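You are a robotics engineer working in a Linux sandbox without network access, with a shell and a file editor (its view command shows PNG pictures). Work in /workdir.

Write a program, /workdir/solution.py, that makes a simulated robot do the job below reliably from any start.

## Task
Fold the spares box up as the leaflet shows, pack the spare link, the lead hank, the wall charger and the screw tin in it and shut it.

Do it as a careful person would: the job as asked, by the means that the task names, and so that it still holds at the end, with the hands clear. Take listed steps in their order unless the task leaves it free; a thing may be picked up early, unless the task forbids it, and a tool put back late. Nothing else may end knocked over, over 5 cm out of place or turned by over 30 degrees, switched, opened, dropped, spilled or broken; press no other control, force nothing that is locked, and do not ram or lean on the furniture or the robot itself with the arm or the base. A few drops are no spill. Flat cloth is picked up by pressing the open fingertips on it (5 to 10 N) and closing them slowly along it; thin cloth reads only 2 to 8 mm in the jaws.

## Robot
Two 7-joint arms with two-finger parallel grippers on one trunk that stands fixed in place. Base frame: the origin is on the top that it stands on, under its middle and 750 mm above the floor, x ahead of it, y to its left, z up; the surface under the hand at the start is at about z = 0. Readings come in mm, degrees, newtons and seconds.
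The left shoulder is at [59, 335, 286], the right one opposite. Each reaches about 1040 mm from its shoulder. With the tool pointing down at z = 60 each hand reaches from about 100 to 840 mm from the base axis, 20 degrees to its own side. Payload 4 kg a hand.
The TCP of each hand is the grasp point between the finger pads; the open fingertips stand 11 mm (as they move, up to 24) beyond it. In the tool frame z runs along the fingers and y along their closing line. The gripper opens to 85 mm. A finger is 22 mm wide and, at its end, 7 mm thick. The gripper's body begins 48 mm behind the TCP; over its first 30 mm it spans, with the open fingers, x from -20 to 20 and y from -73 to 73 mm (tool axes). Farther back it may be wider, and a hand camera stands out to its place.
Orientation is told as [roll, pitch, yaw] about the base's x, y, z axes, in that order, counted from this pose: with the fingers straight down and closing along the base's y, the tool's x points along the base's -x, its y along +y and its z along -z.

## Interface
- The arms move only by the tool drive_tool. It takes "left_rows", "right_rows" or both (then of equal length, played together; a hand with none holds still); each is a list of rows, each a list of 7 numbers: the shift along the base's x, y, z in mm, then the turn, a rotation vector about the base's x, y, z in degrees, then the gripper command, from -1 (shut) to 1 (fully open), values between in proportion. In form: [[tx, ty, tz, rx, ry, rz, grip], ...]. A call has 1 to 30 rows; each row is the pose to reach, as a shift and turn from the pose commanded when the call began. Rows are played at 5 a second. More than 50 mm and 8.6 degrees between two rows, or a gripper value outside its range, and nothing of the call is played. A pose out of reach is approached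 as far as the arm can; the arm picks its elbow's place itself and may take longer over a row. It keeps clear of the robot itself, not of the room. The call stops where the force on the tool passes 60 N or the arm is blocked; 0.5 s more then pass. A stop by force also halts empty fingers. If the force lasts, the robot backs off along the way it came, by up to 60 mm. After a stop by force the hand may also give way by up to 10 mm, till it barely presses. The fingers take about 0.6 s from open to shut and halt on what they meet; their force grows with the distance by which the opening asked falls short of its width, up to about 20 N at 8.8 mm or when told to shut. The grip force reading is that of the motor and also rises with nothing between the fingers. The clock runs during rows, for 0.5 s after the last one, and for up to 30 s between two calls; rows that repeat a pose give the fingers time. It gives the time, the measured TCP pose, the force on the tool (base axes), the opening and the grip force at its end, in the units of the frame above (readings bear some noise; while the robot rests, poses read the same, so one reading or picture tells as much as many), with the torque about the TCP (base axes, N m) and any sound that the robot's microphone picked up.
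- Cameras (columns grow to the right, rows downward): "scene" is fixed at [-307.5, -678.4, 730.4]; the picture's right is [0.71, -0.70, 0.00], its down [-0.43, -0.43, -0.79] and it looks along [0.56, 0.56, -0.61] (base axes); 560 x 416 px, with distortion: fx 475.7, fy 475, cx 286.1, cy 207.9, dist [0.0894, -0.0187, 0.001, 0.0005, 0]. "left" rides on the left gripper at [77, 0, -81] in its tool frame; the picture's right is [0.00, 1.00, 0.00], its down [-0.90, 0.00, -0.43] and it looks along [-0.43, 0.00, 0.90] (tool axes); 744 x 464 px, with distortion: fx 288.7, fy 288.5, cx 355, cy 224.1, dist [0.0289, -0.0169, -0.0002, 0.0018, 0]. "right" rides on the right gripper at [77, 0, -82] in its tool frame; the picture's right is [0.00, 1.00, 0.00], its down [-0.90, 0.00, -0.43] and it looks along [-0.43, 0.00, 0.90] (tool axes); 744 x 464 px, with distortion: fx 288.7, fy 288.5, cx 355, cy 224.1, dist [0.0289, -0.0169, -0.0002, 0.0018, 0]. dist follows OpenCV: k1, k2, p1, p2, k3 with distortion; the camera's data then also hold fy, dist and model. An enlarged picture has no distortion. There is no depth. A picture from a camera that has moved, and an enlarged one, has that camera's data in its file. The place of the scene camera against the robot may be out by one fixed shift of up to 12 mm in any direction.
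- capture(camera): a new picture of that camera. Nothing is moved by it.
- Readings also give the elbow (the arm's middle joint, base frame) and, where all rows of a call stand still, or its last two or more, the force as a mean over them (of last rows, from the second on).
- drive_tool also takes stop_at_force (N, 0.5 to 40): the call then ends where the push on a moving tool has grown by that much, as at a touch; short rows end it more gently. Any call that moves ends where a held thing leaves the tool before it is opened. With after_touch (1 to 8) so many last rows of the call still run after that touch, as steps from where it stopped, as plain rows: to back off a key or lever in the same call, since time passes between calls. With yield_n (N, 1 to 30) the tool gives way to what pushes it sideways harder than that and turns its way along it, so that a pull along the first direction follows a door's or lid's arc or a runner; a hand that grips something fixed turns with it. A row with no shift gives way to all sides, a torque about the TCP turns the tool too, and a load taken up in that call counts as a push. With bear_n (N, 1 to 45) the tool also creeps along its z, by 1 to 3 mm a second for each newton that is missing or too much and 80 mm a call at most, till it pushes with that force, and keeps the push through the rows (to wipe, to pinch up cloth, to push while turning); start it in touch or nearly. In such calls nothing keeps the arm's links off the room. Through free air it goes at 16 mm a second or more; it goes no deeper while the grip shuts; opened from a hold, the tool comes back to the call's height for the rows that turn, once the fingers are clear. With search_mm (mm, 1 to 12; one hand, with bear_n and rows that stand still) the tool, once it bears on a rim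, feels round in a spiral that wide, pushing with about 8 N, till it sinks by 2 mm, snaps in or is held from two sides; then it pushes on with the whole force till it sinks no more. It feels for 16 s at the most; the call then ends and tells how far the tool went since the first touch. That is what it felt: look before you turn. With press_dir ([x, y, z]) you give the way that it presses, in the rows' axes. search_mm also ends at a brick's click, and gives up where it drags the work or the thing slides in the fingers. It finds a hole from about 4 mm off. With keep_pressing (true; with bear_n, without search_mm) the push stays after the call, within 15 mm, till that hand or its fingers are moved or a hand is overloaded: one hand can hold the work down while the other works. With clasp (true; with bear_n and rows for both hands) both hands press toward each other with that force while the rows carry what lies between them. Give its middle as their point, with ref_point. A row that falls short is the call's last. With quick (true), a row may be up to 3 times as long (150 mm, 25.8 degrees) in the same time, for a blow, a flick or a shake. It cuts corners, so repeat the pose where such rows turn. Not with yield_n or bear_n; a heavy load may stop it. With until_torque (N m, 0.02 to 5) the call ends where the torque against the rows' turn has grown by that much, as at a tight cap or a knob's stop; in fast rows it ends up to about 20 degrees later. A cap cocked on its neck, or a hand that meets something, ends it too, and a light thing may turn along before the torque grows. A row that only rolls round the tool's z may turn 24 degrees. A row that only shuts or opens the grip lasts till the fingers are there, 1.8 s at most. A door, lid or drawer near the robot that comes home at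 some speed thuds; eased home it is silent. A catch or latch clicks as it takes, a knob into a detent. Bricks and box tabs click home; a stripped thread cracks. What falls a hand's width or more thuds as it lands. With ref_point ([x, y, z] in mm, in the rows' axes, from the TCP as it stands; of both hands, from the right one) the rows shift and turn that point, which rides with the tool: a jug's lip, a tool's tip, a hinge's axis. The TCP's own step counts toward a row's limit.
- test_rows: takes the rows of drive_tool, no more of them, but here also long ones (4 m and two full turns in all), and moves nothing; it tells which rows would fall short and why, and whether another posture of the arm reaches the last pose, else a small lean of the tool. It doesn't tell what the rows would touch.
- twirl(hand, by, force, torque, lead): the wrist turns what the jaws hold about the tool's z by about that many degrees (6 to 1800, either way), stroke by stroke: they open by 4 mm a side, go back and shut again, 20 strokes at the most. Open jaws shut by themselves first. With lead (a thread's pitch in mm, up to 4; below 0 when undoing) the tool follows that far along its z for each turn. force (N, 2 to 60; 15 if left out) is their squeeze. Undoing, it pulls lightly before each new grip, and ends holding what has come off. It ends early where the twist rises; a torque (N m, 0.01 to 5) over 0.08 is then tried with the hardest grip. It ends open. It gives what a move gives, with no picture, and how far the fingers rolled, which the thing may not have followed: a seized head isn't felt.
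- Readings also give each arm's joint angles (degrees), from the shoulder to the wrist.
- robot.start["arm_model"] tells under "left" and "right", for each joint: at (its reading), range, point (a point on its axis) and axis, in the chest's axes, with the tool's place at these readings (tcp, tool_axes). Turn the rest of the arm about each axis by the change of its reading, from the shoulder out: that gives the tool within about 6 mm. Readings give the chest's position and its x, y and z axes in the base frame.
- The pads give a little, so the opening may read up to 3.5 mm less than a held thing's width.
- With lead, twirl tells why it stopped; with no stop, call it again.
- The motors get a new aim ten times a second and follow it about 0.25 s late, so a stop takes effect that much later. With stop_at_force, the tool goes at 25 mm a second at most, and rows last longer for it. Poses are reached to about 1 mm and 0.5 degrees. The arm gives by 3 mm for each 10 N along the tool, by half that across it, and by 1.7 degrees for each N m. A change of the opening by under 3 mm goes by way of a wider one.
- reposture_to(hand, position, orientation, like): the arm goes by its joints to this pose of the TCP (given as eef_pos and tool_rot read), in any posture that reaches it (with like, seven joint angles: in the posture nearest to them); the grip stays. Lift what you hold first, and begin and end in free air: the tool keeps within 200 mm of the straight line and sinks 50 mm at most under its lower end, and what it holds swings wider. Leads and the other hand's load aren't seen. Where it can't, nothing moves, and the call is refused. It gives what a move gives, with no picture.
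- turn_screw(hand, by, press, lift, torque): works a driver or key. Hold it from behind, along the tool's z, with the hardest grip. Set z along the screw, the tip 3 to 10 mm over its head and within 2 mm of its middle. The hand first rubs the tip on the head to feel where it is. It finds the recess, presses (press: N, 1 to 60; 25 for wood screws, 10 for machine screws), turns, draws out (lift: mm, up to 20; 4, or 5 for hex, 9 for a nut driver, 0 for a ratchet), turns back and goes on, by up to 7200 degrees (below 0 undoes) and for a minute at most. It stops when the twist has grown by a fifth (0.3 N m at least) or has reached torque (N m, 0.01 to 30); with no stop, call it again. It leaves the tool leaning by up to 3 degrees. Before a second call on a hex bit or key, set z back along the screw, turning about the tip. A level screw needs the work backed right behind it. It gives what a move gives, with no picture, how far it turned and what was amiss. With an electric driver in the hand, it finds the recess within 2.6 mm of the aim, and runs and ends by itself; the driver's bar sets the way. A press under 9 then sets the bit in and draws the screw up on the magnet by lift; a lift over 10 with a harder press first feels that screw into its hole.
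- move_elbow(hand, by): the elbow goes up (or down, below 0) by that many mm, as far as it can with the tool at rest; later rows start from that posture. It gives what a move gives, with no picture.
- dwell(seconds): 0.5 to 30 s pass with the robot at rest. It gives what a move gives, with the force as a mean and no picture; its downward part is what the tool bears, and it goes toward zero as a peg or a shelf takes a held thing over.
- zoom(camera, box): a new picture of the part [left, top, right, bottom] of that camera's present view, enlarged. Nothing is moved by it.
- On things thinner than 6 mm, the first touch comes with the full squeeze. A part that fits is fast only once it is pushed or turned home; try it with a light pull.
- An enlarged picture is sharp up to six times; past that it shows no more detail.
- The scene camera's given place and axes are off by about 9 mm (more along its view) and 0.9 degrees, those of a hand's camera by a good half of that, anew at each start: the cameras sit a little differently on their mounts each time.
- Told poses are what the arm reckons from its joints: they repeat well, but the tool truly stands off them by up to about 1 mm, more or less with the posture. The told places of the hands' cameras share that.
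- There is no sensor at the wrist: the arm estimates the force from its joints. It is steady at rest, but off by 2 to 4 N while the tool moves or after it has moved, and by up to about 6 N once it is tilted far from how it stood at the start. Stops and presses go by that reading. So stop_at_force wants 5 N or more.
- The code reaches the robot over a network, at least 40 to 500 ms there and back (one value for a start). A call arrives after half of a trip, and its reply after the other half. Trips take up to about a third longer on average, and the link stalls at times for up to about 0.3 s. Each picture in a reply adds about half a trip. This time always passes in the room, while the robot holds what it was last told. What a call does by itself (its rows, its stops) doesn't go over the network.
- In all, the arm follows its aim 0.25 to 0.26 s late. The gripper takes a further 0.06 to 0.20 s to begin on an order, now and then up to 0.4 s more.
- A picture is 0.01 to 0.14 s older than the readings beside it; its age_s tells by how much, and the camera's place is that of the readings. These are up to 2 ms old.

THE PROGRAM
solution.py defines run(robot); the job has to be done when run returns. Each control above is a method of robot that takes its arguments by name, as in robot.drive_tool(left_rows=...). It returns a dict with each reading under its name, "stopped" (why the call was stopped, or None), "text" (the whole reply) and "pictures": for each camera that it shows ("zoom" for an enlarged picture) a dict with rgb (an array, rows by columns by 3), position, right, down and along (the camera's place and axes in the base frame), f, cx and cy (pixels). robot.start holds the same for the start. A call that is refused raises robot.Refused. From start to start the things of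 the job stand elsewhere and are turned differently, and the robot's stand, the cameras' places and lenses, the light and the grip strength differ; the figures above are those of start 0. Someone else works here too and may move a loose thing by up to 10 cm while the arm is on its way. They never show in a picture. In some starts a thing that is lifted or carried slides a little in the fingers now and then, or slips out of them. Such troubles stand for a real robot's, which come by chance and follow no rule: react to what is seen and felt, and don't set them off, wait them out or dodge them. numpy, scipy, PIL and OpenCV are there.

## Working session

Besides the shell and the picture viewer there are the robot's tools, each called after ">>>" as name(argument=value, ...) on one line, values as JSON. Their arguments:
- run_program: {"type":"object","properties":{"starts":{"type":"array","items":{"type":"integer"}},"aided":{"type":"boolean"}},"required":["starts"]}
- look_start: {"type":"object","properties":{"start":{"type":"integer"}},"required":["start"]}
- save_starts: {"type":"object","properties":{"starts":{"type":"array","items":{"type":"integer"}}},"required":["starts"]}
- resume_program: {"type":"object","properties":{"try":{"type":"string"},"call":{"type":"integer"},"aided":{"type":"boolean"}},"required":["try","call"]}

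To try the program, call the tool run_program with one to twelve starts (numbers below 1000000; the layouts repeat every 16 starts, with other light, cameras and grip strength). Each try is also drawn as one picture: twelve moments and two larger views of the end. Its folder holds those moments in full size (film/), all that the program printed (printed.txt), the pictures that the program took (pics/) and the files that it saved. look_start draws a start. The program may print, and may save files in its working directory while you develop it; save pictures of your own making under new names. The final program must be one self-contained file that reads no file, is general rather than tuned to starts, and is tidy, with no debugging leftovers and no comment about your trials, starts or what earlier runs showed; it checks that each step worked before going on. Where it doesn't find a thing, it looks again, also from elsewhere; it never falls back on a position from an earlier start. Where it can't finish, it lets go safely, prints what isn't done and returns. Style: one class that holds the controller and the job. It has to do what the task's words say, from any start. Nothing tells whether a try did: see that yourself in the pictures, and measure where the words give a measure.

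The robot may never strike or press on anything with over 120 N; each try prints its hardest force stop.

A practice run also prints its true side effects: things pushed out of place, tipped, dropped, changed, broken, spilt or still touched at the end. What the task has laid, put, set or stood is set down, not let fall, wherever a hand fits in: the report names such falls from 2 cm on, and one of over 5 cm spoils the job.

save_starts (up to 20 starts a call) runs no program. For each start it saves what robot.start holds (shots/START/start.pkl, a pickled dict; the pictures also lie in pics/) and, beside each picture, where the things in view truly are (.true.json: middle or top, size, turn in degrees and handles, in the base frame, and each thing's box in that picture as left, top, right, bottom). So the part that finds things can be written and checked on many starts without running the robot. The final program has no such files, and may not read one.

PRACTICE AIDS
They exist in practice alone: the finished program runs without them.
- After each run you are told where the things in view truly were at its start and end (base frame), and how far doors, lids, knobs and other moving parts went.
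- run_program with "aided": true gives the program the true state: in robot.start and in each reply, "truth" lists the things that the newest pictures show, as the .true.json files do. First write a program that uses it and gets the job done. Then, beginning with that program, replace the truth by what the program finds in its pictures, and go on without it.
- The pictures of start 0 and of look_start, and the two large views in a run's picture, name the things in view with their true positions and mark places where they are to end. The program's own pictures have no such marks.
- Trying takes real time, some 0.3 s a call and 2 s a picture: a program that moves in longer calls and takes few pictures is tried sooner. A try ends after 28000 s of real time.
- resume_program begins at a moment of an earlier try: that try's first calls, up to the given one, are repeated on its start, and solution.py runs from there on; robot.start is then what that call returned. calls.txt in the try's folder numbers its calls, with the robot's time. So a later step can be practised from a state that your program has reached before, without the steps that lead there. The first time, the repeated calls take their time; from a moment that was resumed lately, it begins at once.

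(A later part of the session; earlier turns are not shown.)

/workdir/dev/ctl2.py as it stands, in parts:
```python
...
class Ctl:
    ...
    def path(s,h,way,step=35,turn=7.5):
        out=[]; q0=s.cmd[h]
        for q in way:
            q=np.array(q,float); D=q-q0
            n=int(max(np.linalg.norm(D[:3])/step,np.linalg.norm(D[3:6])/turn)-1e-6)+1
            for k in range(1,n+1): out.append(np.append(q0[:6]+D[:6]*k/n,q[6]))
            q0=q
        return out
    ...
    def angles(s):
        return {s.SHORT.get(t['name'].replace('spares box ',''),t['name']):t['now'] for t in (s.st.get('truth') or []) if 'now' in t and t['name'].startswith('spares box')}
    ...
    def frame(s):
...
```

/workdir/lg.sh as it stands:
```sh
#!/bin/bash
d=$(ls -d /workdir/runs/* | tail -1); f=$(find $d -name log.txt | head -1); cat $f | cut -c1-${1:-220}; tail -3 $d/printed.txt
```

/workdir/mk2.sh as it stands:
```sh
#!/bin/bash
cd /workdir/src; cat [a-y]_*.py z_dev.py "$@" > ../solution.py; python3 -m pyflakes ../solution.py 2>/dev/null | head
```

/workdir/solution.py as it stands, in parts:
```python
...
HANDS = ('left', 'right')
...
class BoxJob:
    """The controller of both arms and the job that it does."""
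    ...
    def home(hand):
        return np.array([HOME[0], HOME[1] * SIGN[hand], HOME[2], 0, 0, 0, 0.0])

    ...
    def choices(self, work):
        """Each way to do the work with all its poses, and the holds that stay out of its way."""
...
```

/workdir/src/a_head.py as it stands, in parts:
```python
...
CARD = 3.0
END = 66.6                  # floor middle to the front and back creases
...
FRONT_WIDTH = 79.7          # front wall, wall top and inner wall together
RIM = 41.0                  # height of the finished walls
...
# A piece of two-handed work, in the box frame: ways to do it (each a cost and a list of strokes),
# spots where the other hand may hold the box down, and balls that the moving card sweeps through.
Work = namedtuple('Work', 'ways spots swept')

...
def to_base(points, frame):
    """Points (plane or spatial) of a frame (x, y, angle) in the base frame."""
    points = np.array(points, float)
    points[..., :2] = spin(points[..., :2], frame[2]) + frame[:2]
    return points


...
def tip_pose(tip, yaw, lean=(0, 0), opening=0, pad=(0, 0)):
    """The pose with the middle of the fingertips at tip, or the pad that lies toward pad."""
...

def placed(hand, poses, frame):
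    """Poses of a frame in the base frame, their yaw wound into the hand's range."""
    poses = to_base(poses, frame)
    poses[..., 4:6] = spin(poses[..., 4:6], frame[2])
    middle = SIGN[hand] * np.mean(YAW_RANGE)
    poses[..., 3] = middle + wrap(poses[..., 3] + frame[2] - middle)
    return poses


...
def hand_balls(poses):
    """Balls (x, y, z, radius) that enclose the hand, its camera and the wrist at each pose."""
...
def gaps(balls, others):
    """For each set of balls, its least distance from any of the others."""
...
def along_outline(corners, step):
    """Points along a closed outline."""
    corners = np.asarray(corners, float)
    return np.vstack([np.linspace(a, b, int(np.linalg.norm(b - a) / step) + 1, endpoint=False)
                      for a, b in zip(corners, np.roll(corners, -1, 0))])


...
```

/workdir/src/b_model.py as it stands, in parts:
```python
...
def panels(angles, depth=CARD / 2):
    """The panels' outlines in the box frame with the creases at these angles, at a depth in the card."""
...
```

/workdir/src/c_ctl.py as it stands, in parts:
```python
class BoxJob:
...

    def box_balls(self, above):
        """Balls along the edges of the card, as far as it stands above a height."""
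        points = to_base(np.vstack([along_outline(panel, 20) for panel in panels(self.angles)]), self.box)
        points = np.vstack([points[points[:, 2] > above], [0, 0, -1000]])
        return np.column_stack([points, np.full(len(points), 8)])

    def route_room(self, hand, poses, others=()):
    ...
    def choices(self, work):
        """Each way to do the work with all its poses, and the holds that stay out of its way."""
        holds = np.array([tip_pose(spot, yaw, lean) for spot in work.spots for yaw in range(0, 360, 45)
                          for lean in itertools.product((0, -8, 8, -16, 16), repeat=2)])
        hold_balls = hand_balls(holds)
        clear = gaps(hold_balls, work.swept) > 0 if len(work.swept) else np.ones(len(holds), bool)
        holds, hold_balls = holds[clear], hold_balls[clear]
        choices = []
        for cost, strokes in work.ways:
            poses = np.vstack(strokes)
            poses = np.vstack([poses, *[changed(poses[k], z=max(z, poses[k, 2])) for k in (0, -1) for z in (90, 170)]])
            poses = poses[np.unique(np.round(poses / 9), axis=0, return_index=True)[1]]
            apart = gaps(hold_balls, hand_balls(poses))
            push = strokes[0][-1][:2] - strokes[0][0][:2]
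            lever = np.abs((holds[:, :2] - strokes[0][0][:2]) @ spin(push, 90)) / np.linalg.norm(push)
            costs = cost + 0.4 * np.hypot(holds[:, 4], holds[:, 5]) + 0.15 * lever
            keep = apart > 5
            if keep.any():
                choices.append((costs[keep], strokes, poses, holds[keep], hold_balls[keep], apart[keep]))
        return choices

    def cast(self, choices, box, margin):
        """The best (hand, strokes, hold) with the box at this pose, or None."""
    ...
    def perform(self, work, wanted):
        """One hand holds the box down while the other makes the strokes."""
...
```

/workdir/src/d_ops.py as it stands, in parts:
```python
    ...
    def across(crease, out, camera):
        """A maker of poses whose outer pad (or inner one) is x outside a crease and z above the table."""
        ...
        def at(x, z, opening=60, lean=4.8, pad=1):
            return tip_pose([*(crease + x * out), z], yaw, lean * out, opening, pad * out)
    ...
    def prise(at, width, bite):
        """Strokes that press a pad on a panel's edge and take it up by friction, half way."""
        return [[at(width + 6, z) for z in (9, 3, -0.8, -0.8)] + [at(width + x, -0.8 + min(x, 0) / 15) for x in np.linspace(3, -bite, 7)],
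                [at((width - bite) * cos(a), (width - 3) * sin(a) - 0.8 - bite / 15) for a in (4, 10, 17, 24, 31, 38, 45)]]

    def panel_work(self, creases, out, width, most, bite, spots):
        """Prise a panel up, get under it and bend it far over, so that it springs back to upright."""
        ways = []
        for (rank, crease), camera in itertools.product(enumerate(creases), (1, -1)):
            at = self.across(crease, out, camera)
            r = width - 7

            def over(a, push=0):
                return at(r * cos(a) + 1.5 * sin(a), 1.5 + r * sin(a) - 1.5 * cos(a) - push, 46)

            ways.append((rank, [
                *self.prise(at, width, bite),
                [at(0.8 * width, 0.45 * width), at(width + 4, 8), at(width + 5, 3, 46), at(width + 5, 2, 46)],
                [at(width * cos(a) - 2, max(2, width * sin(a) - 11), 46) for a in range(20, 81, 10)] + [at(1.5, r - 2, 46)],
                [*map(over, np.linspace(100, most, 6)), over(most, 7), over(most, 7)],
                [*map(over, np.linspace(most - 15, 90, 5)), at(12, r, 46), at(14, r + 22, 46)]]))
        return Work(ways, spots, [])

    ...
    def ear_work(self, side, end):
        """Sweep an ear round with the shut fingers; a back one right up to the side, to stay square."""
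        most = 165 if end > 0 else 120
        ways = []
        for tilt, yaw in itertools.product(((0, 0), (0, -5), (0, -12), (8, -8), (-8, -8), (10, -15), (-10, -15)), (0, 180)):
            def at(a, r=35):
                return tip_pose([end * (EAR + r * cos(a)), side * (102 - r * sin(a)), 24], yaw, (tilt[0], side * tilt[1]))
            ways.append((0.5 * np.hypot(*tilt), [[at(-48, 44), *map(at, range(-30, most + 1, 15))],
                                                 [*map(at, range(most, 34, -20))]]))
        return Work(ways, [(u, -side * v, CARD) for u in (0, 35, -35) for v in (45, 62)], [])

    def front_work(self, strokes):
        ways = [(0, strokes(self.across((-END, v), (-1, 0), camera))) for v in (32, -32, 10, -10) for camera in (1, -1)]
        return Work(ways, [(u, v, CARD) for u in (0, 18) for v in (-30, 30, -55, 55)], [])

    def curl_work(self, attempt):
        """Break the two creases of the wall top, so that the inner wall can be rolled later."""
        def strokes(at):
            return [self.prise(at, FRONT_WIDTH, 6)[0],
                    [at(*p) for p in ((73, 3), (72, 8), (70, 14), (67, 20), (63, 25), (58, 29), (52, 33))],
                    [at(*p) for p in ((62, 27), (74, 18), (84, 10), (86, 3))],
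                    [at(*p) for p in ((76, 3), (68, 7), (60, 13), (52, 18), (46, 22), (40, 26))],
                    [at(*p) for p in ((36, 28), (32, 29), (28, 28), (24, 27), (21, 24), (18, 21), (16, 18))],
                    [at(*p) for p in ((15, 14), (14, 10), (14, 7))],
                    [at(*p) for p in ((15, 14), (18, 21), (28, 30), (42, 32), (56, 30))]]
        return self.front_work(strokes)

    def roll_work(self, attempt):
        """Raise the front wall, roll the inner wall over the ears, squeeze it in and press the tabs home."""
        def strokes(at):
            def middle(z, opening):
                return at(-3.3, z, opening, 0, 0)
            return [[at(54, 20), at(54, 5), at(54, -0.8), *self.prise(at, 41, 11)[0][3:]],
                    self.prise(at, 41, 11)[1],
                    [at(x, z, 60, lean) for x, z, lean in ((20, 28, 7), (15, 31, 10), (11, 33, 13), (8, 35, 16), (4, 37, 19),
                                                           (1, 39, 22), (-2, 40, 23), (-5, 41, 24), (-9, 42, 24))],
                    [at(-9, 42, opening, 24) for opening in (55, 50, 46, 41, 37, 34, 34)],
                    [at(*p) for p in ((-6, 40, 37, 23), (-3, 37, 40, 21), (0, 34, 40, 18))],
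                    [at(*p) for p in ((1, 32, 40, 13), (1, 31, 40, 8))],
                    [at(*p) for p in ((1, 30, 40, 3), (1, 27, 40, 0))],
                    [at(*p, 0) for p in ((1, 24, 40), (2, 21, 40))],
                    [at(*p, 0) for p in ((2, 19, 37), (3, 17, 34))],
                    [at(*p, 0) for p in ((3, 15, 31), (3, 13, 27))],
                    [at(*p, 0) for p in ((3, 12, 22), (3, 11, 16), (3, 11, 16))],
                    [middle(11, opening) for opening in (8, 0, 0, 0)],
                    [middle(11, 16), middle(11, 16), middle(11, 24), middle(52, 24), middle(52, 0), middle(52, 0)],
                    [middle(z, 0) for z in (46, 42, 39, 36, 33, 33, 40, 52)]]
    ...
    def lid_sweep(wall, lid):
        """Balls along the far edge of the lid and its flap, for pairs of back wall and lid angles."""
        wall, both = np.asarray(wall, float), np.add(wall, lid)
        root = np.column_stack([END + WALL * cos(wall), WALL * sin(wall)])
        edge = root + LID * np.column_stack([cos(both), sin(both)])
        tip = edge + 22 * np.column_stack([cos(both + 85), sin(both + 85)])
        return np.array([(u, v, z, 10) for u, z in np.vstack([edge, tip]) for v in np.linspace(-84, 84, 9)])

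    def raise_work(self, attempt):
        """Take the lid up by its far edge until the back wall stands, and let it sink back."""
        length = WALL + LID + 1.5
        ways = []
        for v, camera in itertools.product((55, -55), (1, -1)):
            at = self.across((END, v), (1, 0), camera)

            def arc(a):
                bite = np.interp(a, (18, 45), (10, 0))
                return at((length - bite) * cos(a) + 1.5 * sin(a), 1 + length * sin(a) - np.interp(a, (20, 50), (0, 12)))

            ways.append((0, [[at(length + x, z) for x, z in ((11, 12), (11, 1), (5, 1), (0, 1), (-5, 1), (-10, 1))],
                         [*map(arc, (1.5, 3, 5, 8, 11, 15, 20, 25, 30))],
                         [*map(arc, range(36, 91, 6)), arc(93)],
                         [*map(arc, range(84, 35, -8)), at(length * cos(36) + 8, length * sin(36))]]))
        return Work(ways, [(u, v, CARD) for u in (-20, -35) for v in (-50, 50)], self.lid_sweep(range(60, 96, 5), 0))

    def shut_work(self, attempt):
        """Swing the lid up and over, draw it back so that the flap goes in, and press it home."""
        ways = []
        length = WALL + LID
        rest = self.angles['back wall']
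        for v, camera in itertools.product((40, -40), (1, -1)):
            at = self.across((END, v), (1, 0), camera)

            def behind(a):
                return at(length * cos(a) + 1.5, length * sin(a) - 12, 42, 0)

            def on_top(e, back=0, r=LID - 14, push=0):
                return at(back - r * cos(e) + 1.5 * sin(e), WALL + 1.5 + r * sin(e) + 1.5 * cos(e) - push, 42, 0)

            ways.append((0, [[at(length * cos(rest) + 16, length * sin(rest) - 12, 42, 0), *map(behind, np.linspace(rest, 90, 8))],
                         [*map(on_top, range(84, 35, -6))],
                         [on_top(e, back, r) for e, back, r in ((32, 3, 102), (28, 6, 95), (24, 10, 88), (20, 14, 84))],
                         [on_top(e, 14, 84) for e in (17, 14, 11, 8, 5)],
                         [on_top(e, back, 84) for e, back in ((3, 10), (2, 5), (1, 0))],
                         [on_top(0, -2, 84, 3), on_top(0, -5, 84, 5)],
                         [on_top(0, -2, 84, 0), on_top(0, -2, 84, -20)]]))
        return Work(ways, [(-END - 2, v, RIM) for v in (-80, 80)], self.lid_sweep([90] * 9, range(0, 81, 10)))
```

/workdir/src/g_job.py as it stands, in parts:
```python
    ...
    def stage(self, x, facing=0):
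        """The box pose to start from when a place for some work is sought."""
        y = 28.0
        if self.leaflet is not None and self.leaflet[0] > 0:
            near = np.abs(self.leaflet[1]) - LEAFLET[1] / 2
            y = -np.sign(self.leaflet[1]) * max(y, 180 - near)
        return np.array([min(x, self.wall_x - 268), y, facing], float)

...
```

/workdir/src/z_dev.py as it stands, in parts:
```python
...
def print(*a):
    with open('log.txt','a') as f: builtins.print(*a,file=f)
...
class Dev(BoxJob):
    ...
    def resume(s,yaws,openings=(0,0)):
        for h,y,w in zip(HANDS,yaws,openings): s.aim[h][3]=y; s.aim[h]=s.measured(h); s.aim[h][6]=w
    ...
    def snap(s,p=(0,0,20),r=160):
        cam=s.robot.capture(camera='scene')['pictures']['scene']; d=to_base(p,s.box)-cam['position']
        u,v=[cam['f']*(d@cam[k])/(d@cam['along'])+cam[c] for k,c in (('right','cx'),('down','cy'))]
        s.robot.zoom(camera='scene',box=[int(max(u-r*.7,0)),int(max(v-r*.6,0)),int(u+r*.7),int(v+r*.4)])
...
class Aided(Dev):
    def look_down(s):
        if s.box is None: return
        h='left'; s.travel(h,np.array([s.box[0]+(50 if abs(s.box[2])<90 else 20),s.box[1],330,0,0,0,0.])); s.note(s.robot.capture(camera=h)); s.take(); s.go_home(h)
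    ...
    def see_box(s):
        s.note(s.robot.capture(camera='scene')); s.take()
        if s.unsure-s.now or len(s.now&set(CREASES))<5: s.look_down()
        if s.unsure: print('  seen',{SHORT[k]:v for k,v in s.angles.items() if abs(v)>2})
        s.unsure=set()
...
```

>>> resume_program(try="044_start9", call=98, aided=true)

```text
start 9: the program ran to its end; ended at 312 s after 31 calls; force stops 0; side effects: none; picture: runs/048_start9/film.png
truly, at the start (base frame, mm): spares box middle [200.0, -16.0, 2.0], turned -96.0 degrees; spare link middle [132.0, 222.0, 8.0], turned 3.0 degrees; spares box inside top [201.0, -16.0, 3.0], turned -96.0 degrees; lead hank middle [270.0, 171.0, 11.0], turned -3.0 degrees; wall charger middle [55.0, -198.0, 11.0], turned -120.0 degrees; screw tin middle [130.0, -263.0, 9.0], turned -68.0 degrees; box leaflet middle [368.0, -372.0, 133.0], turned -87.0 degrees; spares box right lid wing middle [357.0, -139.0, 2.0], turned to 0.0 degrees (shut 90.0, open 0.0); spares box left lid wing middle [379.0, 72.0, 2.0], turned to 0.0 degrees (shut 90.0, open 0.0); spares box left back ear middle [296.0, 90.0, 2.0], turned to 0.0 degrees (shut 90.0, open 0.0); spares box right back ear middle [272.0, -140.0, 2.0], turned to 0.0 degrees (shut 90.0, open 0.0); spares box lid flap middle [441.0, -41.0, 2.0], turned to 0.0 degrees (shut 90.0, open 0.0); spares box lid middle [365.0, -33.0, 2.0], turned to -0.0 degrees (shut 90.0, open 0.0); spares box back wall middle [285.0, -25.0, 2.0], turned to -0.0 degrees (shut 90.0, open 0.0); spares box left side middle [212.0, 99.0, 2.0], turned to 0.0 degrees (shut 90.0, open 0.0); spares box right side middle [188.0, -131.0, 2.0], turned to 0.0 degrees (shut 90.0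, open 0.0)
truly, at the end (base frame, mm): spares box middle [222.0, 28.0, 2.0], turned -91.0 degrees; spare link middle [132.0, 222.0, 8.0], turned 3.0 degrees; spares box inside top [223.0, 28.0, 3.0], turned -91.0 degrees; lead hank middle [269.0, 171.0, 11.0], turned -3.0 degrees; wall charger middle [55.0, -198.0, 11.0], turned -120.0 degrees; screw tin middle [130.0, -263.0, 9.0], turned -68.0 degrees; box leaflet middle [368.0, -373.0, 133.0], turned -87.0 degrees; spares box left back ear middle [293.0, 122.0, 29.0], turned to 70.8 degrees (shut 90.0, open 0.0); spares box left side middle [223.0, 137.0, 15.0], turned to 46.7 degrees (shut 90.0, open 0.0); spares box left lid wing middle [391.0, 132.0, 2.0], turned to 0.0 degrees (shut 90.0, open 0.0); spares box right back ear middle [284.0, -66.0, 30.0], turned to 90.5 degrees (shut 90.0, open 0.0); spares box left front ear middle [152.0, 122.0, 31.0], turned to 71.8 degrees (shut 90.0, open 0.0); spares box right side middle [220.0, -82.0, 15.0], turned to 46.7 degrees (shut 90.0, open 0.0); spares box right lid wing middle [389.0, -80.0, 2.0], turned to 0.0 degrees (shut 90.0, open 0.0); spares box right front ear middle [150.0, -65.0, 31.0], turned to 71.8 degrees (shut 90.0, open 0.0); spares box back wall middle [307.0, 27.0, 2.0], turned to 0.1 degrees (shut 90.0, open 0.0)
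truly, parts that move: spares box right lid wing turns from 90 (shut) to 0 (open) degrees: 0 at the start, 0 to 0 on the way, 0 at the end; spares box left lid wing turns from 90 (shut) to 0 (open) degrees: 0 at the start, 0 to 0 on the way, 0 at the end; spares box left back ear turns from 90 (shut) to 0 (open) degrees: 0 at the start, 0 to 90.1 on the way, 70.8 at the end; spares box right back ear turns from 90 (shut) to 0 (open) degrees: 0 at the start, 0 to 90.5 on the way, 90.5 at the end; spares box lid flap turns from 90 (shut) to 0 (open) degrees: 0 at the start, 0 to 0 on the way, 0 at the end; spares box lid turns from 90 (shut) to 0 (open) degrees: -0 at the start, -0.1 to -0 on the way, -0.1 at the end; spares box back wall turns from 90 (shut) to 0 (open) degrees: -0 at the start, -0 to 0.4 on the way, 0.1 at the end; spares box left side turns from 90 (shut) to 0 (open) degrees: 0 at the start, 0 to 75.5 on the way, 46.7 at the end
```

```bash
cd /workdir; ./lg.sh
```

```text
 258 l p(50,-0,330) e(-0,-1,0) F(0,1,-1) w0 g29   >> SL=73 SR=74 eLB=90 eLF=72 eRB=90 eRF=72 box[220.3  27.3  -0.6]
  cast right start [-124.    32.    30.4  270.    -4.8    0.    60. ] hold [24.6 61.6 25.3 90.  16.  16.   0. ] box [220.3  27.3  -0.6] cpu 2.0
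 267 l p(24,61,36) e(-1,-0,0) F(0,1,1) w0 g30   >> 
 268 l p(24,61,27) e(-0,-1,16) F(-2,0,45) w0 g30   >> SL=76 eLB=82
 274 r p(-125,31,30) e(-1,-1,-1) F(-0,0,-0) w61 g0   >> 
 277 r p(-120,32,21) e(-8,0,1) F(-13,-1,2) w62 g6   >> 
 279 r p(-98,32,58) e(-7,0,4) F(-11,-2,10) w63 g8   >> h2=24 h3=38
 280 r p(-125,32,31) e(-0,0,0) F(-0,-1,0) w61 g0   >> h2=6 h3=12
 281 r p(-119,32,28) e(-0,-0,1) F(-0,-3,0) w61 g0   >> 
 282 r p(-117,32,29) e(-4,-0,1) F(-6,-2,1) w62 g4   >> 
 283 r p(-116,32,30) e(-9,0,2) F(-14,-2,2) w62 g8   >> h3=16
 284 r p(-113,32,34) e(-11,-0,3) F(-16,-3,5) w63 g10   >> h2=9 h3=21
 285 r p(-103,32,37) e(-4,-0,1) F(-7,-1,4) w62 g3   >> h2=21 h3=34
 286 r p(-97,32,42) e(-4,-0,1) F(-5,-1,3) w62 g3   >> h1=5 h2=23 h3=37
 287 r p(-91,32,44) e(-3,-0,1) F(-6,0,2) w62 g4   >> h1=8 h2=25 h3=41
 288 r p(-85,32,46) e(-3,-0,1) F(-5,0,1) w62 g3   >> h3=45
 289 r p(-80,32,46) e(-3,-0,1) F(-6,-2,3) w62 g4   >> h2=29 h3=52
 290 r p(-75,32,45) e(-5,-0,1) F(-8,-1,3) w62 g5   >> h2=36 h3=58
 291 r p(-70,32,42) e(-5,-0,1) F(-7,-1,4) w62 g5   >> h1=4 h2=48 h3=66
 292 r p(-66,32,40) e(-5,-0,2) F(-7,-2,5) w62 g4   >> h1=2 h2=60 h3=69
 293 r p(-62,32,36) e(-3,-0,3) F(-5,-2,7) w62 g4   >> eLF=79 eRF=79 h2=70 h3=75
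 294 r p(-58,32,32) e(-1,0,4) F(-3,-2,8) w62 g4   >> eLF=87 eRF=86 h2=82 h3=83
 294 r p(-57,32,28) e(-1,-0,4) F(-1,-2,9) w62 g2   >> eLF=78 eRF=78 h2=95 h3=86
 296 r p(-94,31,61) e(0,-1,-0) F(0,-2,-0) w61 g0   >> SL=47 eLB=71 eLF=72 eRF=72 h2=76 h3=68
 305 l p(106,263,330) e(-0,-0,0) F(-1,-1,-1) w0 g29   >> SR=47
  seen {'h2': 75.3, 'h3': 67.9, 'SL': 46.7, 'eLF': 71.8, 'eLB': 70.8, 'SR': 46.7, 'eRF': 71.8, 'eRB': 90.5}
calls 31
```

```bash
cd /workdir/src; python3 - <<'E'
s=open('d_ops.py').read()
s=s.replace('''Sweep an ear round with the shut fingers; a back one right up to the side, to stay square."""
        most = 165 if end > 0 else 120
''','''Sweep an ear round with the shut fingers, right up to the side, so that it stays square."""
''').replace("range(-30, most + 1, 15)","range(-30, 166, 15)").replace("range(most, 34, -20)","range(165, 34, -20)")
a=s.index("                    [at(*p) for p in ((62, 27), (74, 18)"); b=s.index("        return self.front_work(strokes)\n\n    def roll_work")
s=s[:a]+"""                    [at(*p) for p in ((62, 27), (74, 18), (84, 10), (86, 4))],
                    [at(*p, 60, 0) for p in ((77, 4), (71, 7), (66, 12), (61, 18), (56, 24), (51, 27))],
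                    [at(*p, 60, 0) for p in ((46, 28), (40, 27), (34, 25))],
                    [at(*p, 60, 0) for p in ((29, 22), (25, 19), (22, 14), (20, 9), (19, 5))],
                    [at(*p, 60, 0) for p in ((21, 15), (28, 30), (42, 34), (56, 34))]]
"""+s[b:]
a=s.index("                    [at(-9, 42, opening, 24)"); b=s.index("                    [middle(11, opening) for")
s=s[:a]+"""                    [at(-6, 40, opening, 24) for opening in (55, 50, 46, 41, 37, 33, 33)],
                    [at(*p) for p in ((-3, 37, 33, 22), (0, 34, 33, 19))],
                    [at(*p) for p in ((1, 32, 33, 13), (2, 31, 33, 8))],
                    [at(*p) for p in ((2, 30, 33, 3), (2, 27, 33, 0))],
                    [at(*p, 0) for p in ((3, 24, 33), (3, 21, 30))],
                    [at(*p, 0) for p in ((3, 18, 27), (3, 15, 23))],
                    [at(*p, 0) for p in ((3, 13, 19), (3, 11, 16), (3, 11, 16))],
"""+s[b:]
s=s.replace("(1, 39, 22), (-2, 40, 23), (-5, 41, 24), (-9, 42, 24))","(1, 38, 22), (-2, 39, 23), (-6, 40, 24))")
open('d_ops.py','w').write(s)
E
cat > t6.py <<'E'
def run(robot):
    c=Aided(robot); c.resume((0,0)); c.leaflet=np.array([368,-372,3.]); c.wall_x=490
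    c.box=np.array([220.2,27.4,-0.6]); c.look_down(); wanted=c.stage(222)
    c.things={}
    for side in (1,-1): c.perform(c.ear_work(side,-1),wanted); c.unsure={'left front ear'}; c.see_box(); c.things={}
    print('calls',c.calls)
    c.perform(c.curl_work(0),wanted); c.unsure={'wall top'}; c.see_box()
    print('calls',c.calls)
    c.perform(c.roll_work(0),wanted); c.unsure={'front wall'}; c.see_box(); c.snap((-40,0,20),100)
E
cd ..; ./mk2.sh t6.py
```

```text
(no output)
```

>>> resume_program(try="044_start9", call=98, aided=true)

```text
start 9: the program crashed; ended at 369 s after 42 calls; force stops 0; side effects: none; picture: runs/049_start9/film.png
truly, at the start (base frame, mm): spares box middle [200.0, -16.0, 2.0], turned -96.0 degrees; spare link middle [132.0, 222.0, 8.0], turned 3.0 degrees; spares box inside top [201.0, -16.0, 3.0], turned -96.0 degrees; lead hank middle [270.0, 171.0, 11.0], turned -3.0 degrees; wall charger middle [55.0, -198.0, 11.0], turned -120.0 degrees; screw tin middle [130.0, -263.0, 9.0], turned -68.0 degrees; box leaflet middle [368.0, -372.0, 133.0], turned -87.0 degrees; spares box right lid wing middle [357.0, -139.0, 2.0], turned to 0.0 degrees (shut 90.0, open 0.0); spares box left lid wing middle [379.0, 72.0, 2.0], turned to 0.0 degrees (shut 90.0, open 0.0); spares box left back ear middle [296.0, 90.0, 2.0], turned to 0.0 degrees (shut 90.0, open 0.0); spares box right back ear middle [272.0, -140.0, 2.0], turned to 0.0 degrees (shut 90.0, open 0.0); spares box lid flap middle [441.0, -41.0, 2.0], turned to 0.0 degrees (shut 90.0, open 0.0); spares box lid middle [365.0, -33.0, 2.0], turned to -0.0 degrees (shut 90.0, open 0.0); spares box back wall middle [285.0, -25.0, 2.0], turned to -0.0 degrees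 (shut 90.0, open 0.0); spares box left side middle [212.0, 99.0, 2.0], turned to 0.0 degrees (shut 90.0, open 0.0); spares box right side middle [188.0, -131.0, 2.0], turned to 0.0 degrees (shut 90.0, open 0.0)
truly, at the end (base frame, mm): spares box middle [222.0, 27.0, 2.0], turned -90.0 degrees; spare link middle [132.0, 222.0, 8.0], turned 3.0 degrees; spares box inside top [223.0, 27.0, 3.0], turned -90.0 degrees; lead hank middle [269.0, 171.0, 11.0], turned -3.0 degrees; wall charger middle [55.0, -198.0, 11.0], turned -120.0 degrees; screw tin middle [130.0, -263.0, 9.0], turned -68.0 degrees; box leaflet middle [368.0, -373.0, 133.0], turned -87.0 degrees; spares box left back ear middle [292.0, 115.0, 28.0], turned to 73.6 degrees (shut 90.0, open 0.0); spares box left side middle [222.0, 134.0, 18.0], turned to 59.3 degrees (shut 90.0, open 0.0); spares box left lid wing middle [391.0, 132.0, 2.0], turned to 0.0 degrees (shut 90.0, open 0.0); spares box right back ear middle [284.0, -60.0, 29.0], turned to 90.4 degrees (shut 90.0, open 0.0); spares box left front ear middle [159.0, 114.0, 30.0], turned to 88.5 degrees (shut 90.0, open 0.0); spares box right side middle [221.0, -79.0, 18.0], turned to 60.8 degrees (shut 90.0, open 0.0); spares box right lid wing middle [389.0, -80.0, 2.0], turned to 0.0 degrees (shut 90.0, open 0.0); spares box right front ear middle [157.0, -57.0, 29.0], turned to 89.3 degrees (shut 90.0, open 0.0); spares box back wall middle [307.0, 27.0, 2.0], turned to 0.1 degrees (shut 90.0, open 0.0)
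truly, parts that move: spares box right lid wing turns from 90 (shut) to 0 (open) degrees: 0 at the start, 0 to 0 on the way, 0 at the end; spares box left lid wing turns from 90 (shut) to 0 (open) degrees: 0 at the start, 0 to 0 on the way, 0 at the end; spares box left back ear turns from 90 (shut) to 0 (open) degrees: 0 at the start, 0 to 90.1 on the way, 73.6 at the end; spares box right back ear turns from 90 (shut) to 0 (open) degrees: 0 at the start, 0 to 90.5 on the way, 90.4 at the end; spares box lid flap turns from 90 (shut) to 0 (open) degrees: 0 at the start, 0 to 0 on the way, 0 at the end; spares box lid turns from 90 (shut) to 0 (open) degrees: -0 at the start, -0.1 to -0 on the way, -0.1 at the end; spares box back wall turns from 90 (shut) to 0 (open) degrees: -0 at the start, -0 to 0.4 on the way, 0.1 at the end; spares box left side turns from 90 (shut) to 0 (open) degrees: 0 at the start, 0 to 72.6 on the way, 59.3 at the end
Traceback (most recent call last):
  File "solution.py", line 953, in run
    c.perform(c.roll_work(0),wanted); c.unsure={'front wall'}; c.see_box(); c.snap((-40,0,20),100)
    ~~~~~~~~~^^^^^^^^^^^^^^^^^^^^^^^
  File "solution.py", line 435, in perform
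    hand, strokes, hold = self.set_up(work, wanted)
                          ~~~~~~~~~~~^^^^^^^^^^^^^^
  File "solution.py", line 899, in set_up
    t=time.process_time(); c=super().set_up(work,wanted)
                             ~~~~~~~~~~~~~~^^^^^^^^^^^^^
  File "solution.py", line 427, in set_up
    self.move_box(self.stage_for(choices, wanted))
    ~~~~~~~~~~~~~^^^^^^^^^^^^^^^^^^^^^^^^^^^^^^^^^
  File "solution.py", line 902, in move_box
    print('  move box',s.box,'->',goal); return super().move_box(goal)
                                                ~~~~~~~~~~~~~~~~^^^^^^
  File "solution.py", line 469, in move_box
    if self.clear_table(boxes[-1:] if lift else boxes):
       ~~~~~~~~~~~~~~~~^^^^^^^^^^^^^^^^^^^^^^^^^^^^^^^
  File "solution.py", line 759, in clear_table
    self.carry(name, spots[:12])
    ~~~~~~~~~~^^^^^^^^^^^^^^^^^^
  File "solution.py", line 709, in carry
    raise Trouble(f'no hand can carry the {name}')
<run_path>.Trouble: no hand can carry the lead hank
```

```bash
cd /workdir; ./lg.sh
```

```text
 258 l p(50,-0,330) e(-0,-1,0) F(0,1,-1) w0 g29   >> SL=73 SR=74 eLB=90 eLF=72 eRB=90 eRF=72 box[220.3  27.3  -0.6]
  cast left start [-88.5 128.5  46.9   0.   10.  -15.    0. ] hold [ 41.6 -48.3  26.   90.   16.   -8.    0. ] box [220.3  27.3  -0.6] cpu 1.5
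 273 r p(41,-48,35) e(-0,-0,-1) F(-0,-1,-0) w0 g32   >> 
 275 r p(42,-49,27) e(0,-0,15) F(-1,-7,39) w0 g30   >> 
 278 l p(-89,129,47) e(-1,1,-0) F(-1,-1,1) w0 g29   >> 
 281 l p(-26,87,47) e(-1,0,0) F(-1,-2,-0) w0 g29   >> SL=66 eLF=171
 284 l p(-84,71,47) e(0,-0,0) F(1,-1,1) w0 g29   >> eLF=89
  seen {'SL': 66.2, 'eLF': 88.6, 'eLB': 90.1, 'SR': 74.5, 'eRF': 71.9, 'eRB': 90.5}
  cast right start [ -92.6 -132.6   48.     0.     0.     5.     0. ] hold [ 35.   45.   27.1 135.    0.    0.    0. ] box [220.2  27.7  -0.5] cpu 1.5
 306 l p(34,45,37) e(-1,0,-0) F(0,-0,1) w0 g29   >> 
 308 l p(35,45,26) e(-0,-0,12) F(-3,4,34) w0 g30   >> 
 311 r p(-93,-133,48) e(-0,-0,-0) F(1,1,1) w0 g32   >> 
 315 r p(-30,-91,48) e(-1,-0,0) F(1,0,-1) w0 g32   >> SR=65 eRF=172
 317 r p(-88,-76,48) e(-0,-0,-0) F(1,-0,0) w0 g32   >> eRF=89
  seen {'SL': 66.2, 'eLF': 88.5, 'eLB': 90.1, 'SR': 65.0, 'eRF': 89.3, 'eRB': 90.5}
calls 25
  cast right start [-124.    32.    30.4  270.    -4.8    0.    60. ] hold [24.6 61.6 25.3 90.  16.  16.   0. ] box [220.9  27.4  -0.5] cpu 1.7
 333 l p(24,61,36) e(-0,-0,0) F(0,0,1) w0 g30   >> 
 335 l p(25,61,27) e(0,-1,16) F(-1,2,45) w0 g30   >> SL=68 eLB=77
 339 r p(-124,32,30) e(-0,0,-0) F(1,-1,0) w61 g0   >> 
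 342 r p(-120,32,20) e(-8,-0,0) F(-14,-2,-0) w62 g7   >> 
 344 r p(-97,32,58) e(-7,-0,4) F(-12,-4,10) w62 g8   >> h2=32 h3=31
 346 r p(-124,32,25) e(0,-0,-0) F(1,0,1) w61 g0   >> h2=10 h3=10
 348 r p(-91,32,47) e(-3,0,1) F(-6,-1,2) w62 g3   >> h1=8 h2=36 h3=30
 349 r p(-75,32,46) e(-4,0,2) F(-6,-1,4) w62 g4   >> h2=63
 351 r p(-56,32,27) e(-0,0,3) F(-2,-3,7) w62 g2   >> eLF=95 eRF=94 h1=-0 h2=142 h3=24
 352 r p(-93,31,53) e(-1,-1,0) F(0,-1,-0) w61 g0   >> SL=59 eLB=74 eLF=89 eRF=89 h2=72 h3=13
 362 l p(106,264,330) e(0,-0,0) F(-0,-2,1) w0 g29   >> SR=61
  seen {'h2': 72.2, 'h3': 13.4, 'SL': 59.3, 'eLF': 88.5, 'eLB': 73.6, 'SR': 60.8, 'eRF': 89.3, 'eRB': 90.4}
calls 42
  move box [221.6  27.2  -0.4] -> [222.  48.   0.]
  carry lead hank [269. 171.  -3.] None cpu 0.2
  File "solution.py", line 709, in carry
    raise Trouble(f'no hand can carry the {name}')
<run_path>.Trouble: no hand can carry the lead hank
```

```bash
cd /workdir/src; python3 - <<'E'
s=open('a_head.py').read()
s=s.replace("""# spots where the other hand may hold the box down, and balls that the moving card sweeps through.
Work = namedtuple('Work', 'ways spots swept')""","""# poses in which the other hand may hold the box down, and balls that the moving card sweeps through.
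Work = namedtuple('Work', 'ways holds swept')""")
s=s.replace('''def placed(hand''','''def holds_at(spots, yaws=range(0, 360, 45), leans=(0, -8, 8, -16, 16)):
    """Poses with the shut fingertips on any of the spots."""
    return np.array([tip_pose(spot, yaw, lean) for spot in spots for yaw in yaws
                     for lean in itertools.product(leans, (0, -8, 8, -16, 16))])


def placed(hand''')
open('a_head.py','w').write(s)
s=open('c_ctl.py').read()
s=s.replace("""        holds = np.array([tip_pose(spot, yaw, lean) for spot in work.spots for yaw in range(0, 360, 45)
                          for lean in itertools.product((0, -8, 8, -16, 16), repeat=2)])
        hold_balls = hand_balls(holds)
        clear = gaps(hold_balls, work.swept) > 0 if len(work.swept) else np.ones(len(holds), bool)
        holds, hold_balls = holds[clear], hold_balls[clear]
""","""        hold_balls = hand_balls(work.holds)
        card = from_base_3(self.box_balls(8), self.box)
        clear = gaps(hold_balls, np.vstack([card, *work.swept])) > -4
        holds, hold_balls = work.holds[clear], hold_balls[clear]
""")
s=s.replace("card = from_base_3(self.box_balls(8), self.box)","card = self.card_balls(8)")
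s=s.replace('''    def box_balls(self, above):
        """Balls along the edges of the card, as far as it stands above a height."""
        points = to_base(np.vstack([along_outline(panel, 20) for panel in panels(self.angles)]), self.box)
        points = np.vstack([points[points[:, 2] > above], [0, 0, -1000]])
        return np.column_stack([points, np.full(len(points), 8)])
''','''    def card_balls(self, above):
        """Balls along the edges of the card, as far as it stands above a height, in the box frame."""
        points = np.vstack([along_outline(panel, 12) for panel in panels(self.angles)])
        points = np.vstack([points[points[:, 2] > above], [0, 0, -1000]])
        return np.column_stack([points, np.full(len(points), 6)])

    def box_balls(self, above):
        return to_base(self.card_balls(above), self.box)
''')
open('c_ctl.py','w').write(s)
s=open('d_ops.py').read()
s=s.replace('''Sweep an ear round with the shut fingers, right up to the side, so that it stays square."""
''','''Sweep an ear round with the shut fingers; a back one right up to the side, to stay square."""
        most = 160 if end > 0 else 120
''').replace("range(-30, 166, 15)","np.linspace(-30, most, 12)").replace("range(165, 34, -20)","range(most, 34, -20)")
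s=s.replace("return Work(ways, spots, [])","return Work(ways, holds_at(spots), [])")
s=s.replace("Work(ways, [(u, -side * v, CARD) for u in (0, 35, -35) for v in (45, 62)], [])","Work(ways, holds_at([(u, -side * v, CARD) for u in (0, 25, -25) for v in (45, 62)]), [])")
s=s.replace("Work(ways, [(u, v, CARD) for u in (-20, -35) for v in (-50, 50)], self.lid_sweep(range(60, 96, 5), 0))","Work(ways, holds_at([(u, v, CARD) for u in (-20, -35) for v in (-50, 50)]), self.lid_sweep(range(60, 96, 5), 0))")
s=s.replace("Work(ways, [(-END - 2, v, RIM) for v in (-80, 80)], self.lid_sweep([90] * 9, range(0, 81, 10)))","Work(ways, holds_at([(-END - 2, v, RIM) for v in (-80, 80)]), self.lid_sweep([90] * 9, range(0, 81, 10)))")
a=s.index("    def front_work"); b=s.index("    def roll_work")
s=s[:a]+'''    def front_work(self, strokes, holds=None):
        ways = [(0, strokes(self.across((-END, v), (-1, 0), camera))) for v in (32, -32, 10, -10) for camera in (1, -1)]
        if holds is None:
            holds = holds_at([(u, v, CARD) for u in (0, 18) for v in (-30, 30, -55, 55)])
        return Work(ways, holds, [])

    def crease_work(self, attempt):
        """Stand the inner wall up, while the other hand keeps the narrow wall top flat."""
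        def strokes(at):
            return [self.prise(at, FRONT_WIDTH, 8 + 2 * attempt)[0],
                    [at(*p) for p in ((71, 3), (70, 8), (69, 13), (67, 18), (64, 23), (60, 27))],
                    [at(*p) for p in ((66, 22), (74, 16), (84, 9), (86, 3))],
                    [at(*p, 60, 0) for p in ((77, 3), (71, 7), (66, 12), (60, 17), (54, 21), (48, 23), (43, 23))],
                    [at(*p, 60, 0) for p in ((54, 25), (72, 30))]]
        return self.front_work(strokes, holds_at([(-END - 33, v, CARD) for v in (-74, 74, -60, 60)], (0, 180), (-2,)))

    def curl_work(self, attempt):
        """Fold the inner wall flat onto the front wall, so that it springs back to a right angle."""
        def strokes(at):
            return [[at(*p, 60, 0) for p in ((84, 10), (72, 10), (66, 13), (61, 18), (56, 24), (51, 27))],
                    [at(*p, 60, 0) for p in ((46, 28), (40, 27), (34, 25))],
                    [at(*p, 60, 0) for p in ((29, 22), (25, 17), (23, 11), (22, 6), (22, 3))],
                    [at(*p, 60, 0) for p in ((23, 15), (30, 28), (44, 32), (56, 32))]]
        return self.front_work(strokes)

'''+s[b:]
open('d_ops.py','w').write(s)
E
cat > t6.py <<'E'
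def run(robot):
    c=Aided(robot); c.resume((0,0)); c.leaflet=np.array([368,-372,3.]); c.wall_x=490
    c.box=np.array([220.2,27.4,-0.6]); c.look_down(); wanted=c.stage(222)
    c.clear_table=lambda *a: False
    c.perform(c.crease_work(0),wanted); c.unsure={'wall top'}; c.see_box()
    print('calls',c.calls)
    c.perform(c.curl_work(0),wanted); c.unsure={'wall top'}; c.see_box()
    print('calls',c.calls)
    c.perform(c.roll_work(0),wanted); c.unsure={'front wall'}; c.see_box(); c.snap((-40,0,20),100)
E
cd ..; ./mk2.sh t6.py
```

```text
(no output)
```

>>> resume_program(try="044_start9", call=98, aided=true)

```text
start 9: the program crashed; ended at 261 s after 3 calls; force stops 0; side effects: none; picture: runs/050_start9/film.png
truly, at the start (base frame, mm): spares box middle [200.0, -16.0, 2.0], turned -96.0 degrees; spare link middle [132.0, 222.0, 8.0], turned 3.0 degrees; spares box inside top [201.0, -16.0, 3.0], turned -96.0 degrees; lead hank middle [270.0, 171.0, 11.0], turned -3.0 degrees; wall charger middle [55.0, -198.0, 11.0], turned -120.0 degrees; screw tin middle [130.0, -263.0, 9.0], turned -68.0 degrees; box leaflet middle [368.0, -372.0, 133.0], turned -87.0 degrees; spares box right lid wing middle [357.0, -139.0, 2.0], turned to 0.0 degrees (shut 90.0, open 0.0); spares box left lid wing middle [379.0, 72.0, 2.0], turned to 0.0 degrees (shut 90.0, open 0.0); spares box left back ear middle [296.0, 90.0, 2.0], turned to 0.0 degrees (shut 90.0, open 0.0); spares box right back ear middle [272.0, -140.0, 2.0], turned to 0.0 degrees (shut 90.0, open 0.0); spares box lid flap middle [441.0, -41.0, 2.0], turned to 0.0 degrees (shut 90.0, open 0.0); spares box lid middle [365.0, -33.0, 2.0], turned to -0.0 degrees (shut 90.0, open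 0.0); spares box back wall middle [285.0, -25.0, 2.0], turned to -0.0 degrees (shut 90.0, open 0.0); spares box left side middle [212.0, 99.0, 2.0], turned to 0.0 degrees (shut 90.0, open 0.0); spares box right side middle [188.0, -131.0, 2.0], turned to 0.0 degrees (shut 90.0, open 0.0)
truly, at the end (base frame, mm): spares box middle [220.0, 27.0, 2.0], turned -91.0 degrees; spare link middle [132.0, 222.0, 8.0], turned 3.0 degrees; spares box inside top [222.0, 27.0, 3.0], turned -91.0 degrees; lead hank middle [269.0, 171.0, 11.0], turned -3.0 degrees; wall charger middle [55.0, -198.0, 11.0], turned -120.0 degrees; screw tin middle [130.0, -263.0, 9.0], turned -68.0 degrees; box leaflet middle [368.0, -373.0, 133.0], turned -87.0 degrees; spares box left back ear middle [284.0, 108.0, 26.0], turned to 90.1 degrees (shut 90.0, open 0.0); spares box left side middle [221.0, 130.0, 20.0], turned to 72.6 degrees (shut 90.0, open 0.0); spares box left lid wing middle [390.0, 132.0, 2.0], turned to 0.0 degrees (shut 90.0, open 0.0); spares box right back ear middle [283.0, -54.0, 25.0], turned to 90.5 degrees (shut 90.0, open 0.0); spares box right side middle [219.0, -74.0, 20.0], turned to 74.5 degrees (shut 90.0, open 0.0); spares box right lid wing middle [388.0, -80.0, 2.0], turned to 0.0 degrees (shut 90.0, open 0.0); spares box left front ear middle [151.0, 109.0, 26.0], turned to 71.9 degrees (shut 90.0, open 0.0); spares box back wall middle [306.0, 26.0, 2.0], turned to 0.1 degrees (shut 90.0, open 0.0); spares box lid middle [387.0, 26.0, 2.0], turned to -0.1 degrees (shut 90.0, open 0.0)
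truly, parts that move: spares box right lid wing turns from 90 (shut) to 0 (open) degrees: 0 at the start, 0 to 0 on the way, 0 at the end; spares box left lid wing turns from 90 (shut) to 0 (open) degrees: 0 at the start, 0 to 0 on the way, 0 at the end; spares box left back ear turns from 90 (shut) to 0 (open) degrees: 0 at the start, 0 to 90.1 on the way, 90.1 at the end; spares box right back ear turns from 90 (shut) to 0 (open) degrees: 0 at the start, 0 to 90.5 on the way, 90.5 at the end; spares box lid flap turns from 90 (shut) to 0 (open) degrees: 0 at the start, 0 to 0 on the way, 0 at the end; spares box lid turns from 90 (shut) to 0 (open) degrees: -0 at the start, -0.1 to -0 on the way, -0.1 at the end; spares box back wall turns from 90 (shut) to 0 (open) degrees: -0 at the start, -0 to 0.1 on the way, 0.1 at the end; spares box left side turns from 90 (shut) to 0 (open) degrees: 0 at the start, 0 to 72.6 on the way, 72.6 at the end
Traceback (most recent call last):
  File "solution.py", line 967, in run
    c.perform(c.crease_work(0),wanted); c.unsure={'wall top'}; c.see_box()
    ~~~~~~~~~^^^^^^^^^^^^^^^^^^^^^^^^^
  File "solution.py", line 443, in perform
    hand, strokes, hold = self.set_up(work, wanted)
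                          ~~~~~~~~~~~^^^^^^^^^^^^^^
  File "solution.py", line 917, in set_up
    t=time.process_time(); c=super().set_up(work,wanted)
                             ~~~~~~~~~~~~~~^^^^^^^^^^^^^
  File "solution.py", line 435, in set_up
    self.move_box(self.stage_for(choices, wanted))
                  ~~~~~~~~~~~~~~^^^^^^^^^^^^^^^^^
  File "solution.py", line 427, in stage_for
    raise Trouble('there is no room to work on the box')
<run_path>.Trouble: there is no room to work on the box
```

```bash
cd /workdir; ./lg.sh
```

```text
 258 l p(50,1,330) e(0,0,0) F(-0,0,-1) w0 g29   >> SL=73 SR=74 eLB=90 eLF=72 eRB=90 eRF=72 box[220.3  27.3  -0.6]
  File "solution.py", line 427, in stage_for
    raise Trouble('there is no room to work on the box')
<run_path>.Trouble: there is no room to work on the box
```

```bash
cd /workdir; cat > off.py <<'E'
import pickle,sys,importlib,numpy as np,time
sys.path.insert(0,'/workdir')
import solution as S
from solution import *
import builtins
S.print=builtins.print
print=builtins.print
class Fake:
    def __init__(s,n=9): s.start=pickle.load(open(f'/workdir/shots/{n}/start.pkl','rb'))
def job(n=9,box=(220.3,27.3,-0.6),stage='ears'):
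    c=BoxJob(Fake(n)); c.box=np.array(box,float); c.leaflet=np.array([368,-372,3.]); c.wall_x=490
    for h in HANDS: c.aim[h]=c.home(h)
    c.state=dict(c.state); c.state['left_elbow']=[150,420,690]; c.state['right_elbow']=[150,-420,690]
    if stage!='flat':
        c.angles.update({'left side':73,'right side':74,'left front ear':72,'right front ear':72,'left back ear':90,'right back ear':90})
    if stage in('tray','lid','raised'):
        c.angles.update({'left side':88.6,'right side':88.6,'left front ear':89,'right front ear':89,'front wall':89,'wall top':87,'inner wall':92})
    if stage in('lid','raised'):
        c.angles.update({'left lid wing':90,'right lid wing':90,'lid flap':85})
    if stage=='raised': c.angles.update({'back wall':42})
    return c
E
cat > /tmp/a.py <<'E'
import sys; sys.path.insert(0,'/workdir')
from off import *
c=job(); w=c.crease_work(0); print(len(w.holds))
hb=hand_balls(w.holds); print(np.round(gaps(hb,c.card_balls(8))))
ch=c.choices(w); print([(len(x[0]),x[5].max(),x[1][0][0][1:4]) for x in ch])
for cost,strokes in w.ways:
    print(strokes[0][0], gaps(hb,hand_balls(np.vstack(strokes))).max())
E
python3 /tmp/a.py
```

```text
40
[5. 5. 5. 7. 5. 5. 5. 5. 7. 5. 4. 5. 5. 5. 7. 4. 5. 5. 5. 7. 5. 5. 5. 6. 5. 5. 5. 5. 6. 5. 5. 5. 5. 5. 6. 5. 5. 5. 5. 6.]
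[]
[-124.    32.    30.4  270.    -4.8    0.    60. ] 4.492235597214105
[-124.    32.    30.4   90.    -4.8    0.    60. ] -16.29353534092688
[-124.   -32.    30.4  270.    -4.8    0.    60. ] -16.293535340926802
[-124.   -32.    30.4   90.    -4.8    0.    60. ] 4.49223559721419
[-124.    10.    30.4  270.    -4.8    0.    60. ] -15.630704691413712
[-124.    10.    30.4   90.    -4.8    0.    60. ] -19.948097296815533
[-124.   -10.    30.4  270.    -4.8    0.    60. ] -19.948097296815533
[-124.   -10.    30.4   90.    -4.8    0.    60. ] -15.630704691413541
```

```bash
cd /workdir/src; sed -i 's/for v in (32, -32, 10, -10) for camera/for v in (36, -36, 12, -12) for camera/; s/for v in (-74, 74, -60, 60)\]/for v in (-80, 80, -68, 68)]/' d_ops.py; cd ..; ./mk2.sh t6.py; cat > /tmp/a.py <<'E'
import sys; sys.path.insert(0,'/workdir')
from off import *
c=job(); w=c.crease_work(0)
ch=c.choices(w); print([(len(x[0]),x[5].max(),x[1][0][0][1:4]) for x in ch])
for y in (-30,0,27,50,80): 
    r=c.cast(ch,np.array([220,y,0.]),2); print(y,r and (r[0],r[1][0][0],r[2]))
E
python3 /tmp/a.py
```

```text
[(2, np.float64(14.15258451459247), array([ 36. ,  30.4, 270. ])), (2, np.float64(14.152584514592398), array([-36. ,  30.4,  90. ]))]
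-30 None
0 None
27 None
50 None
80 None
```

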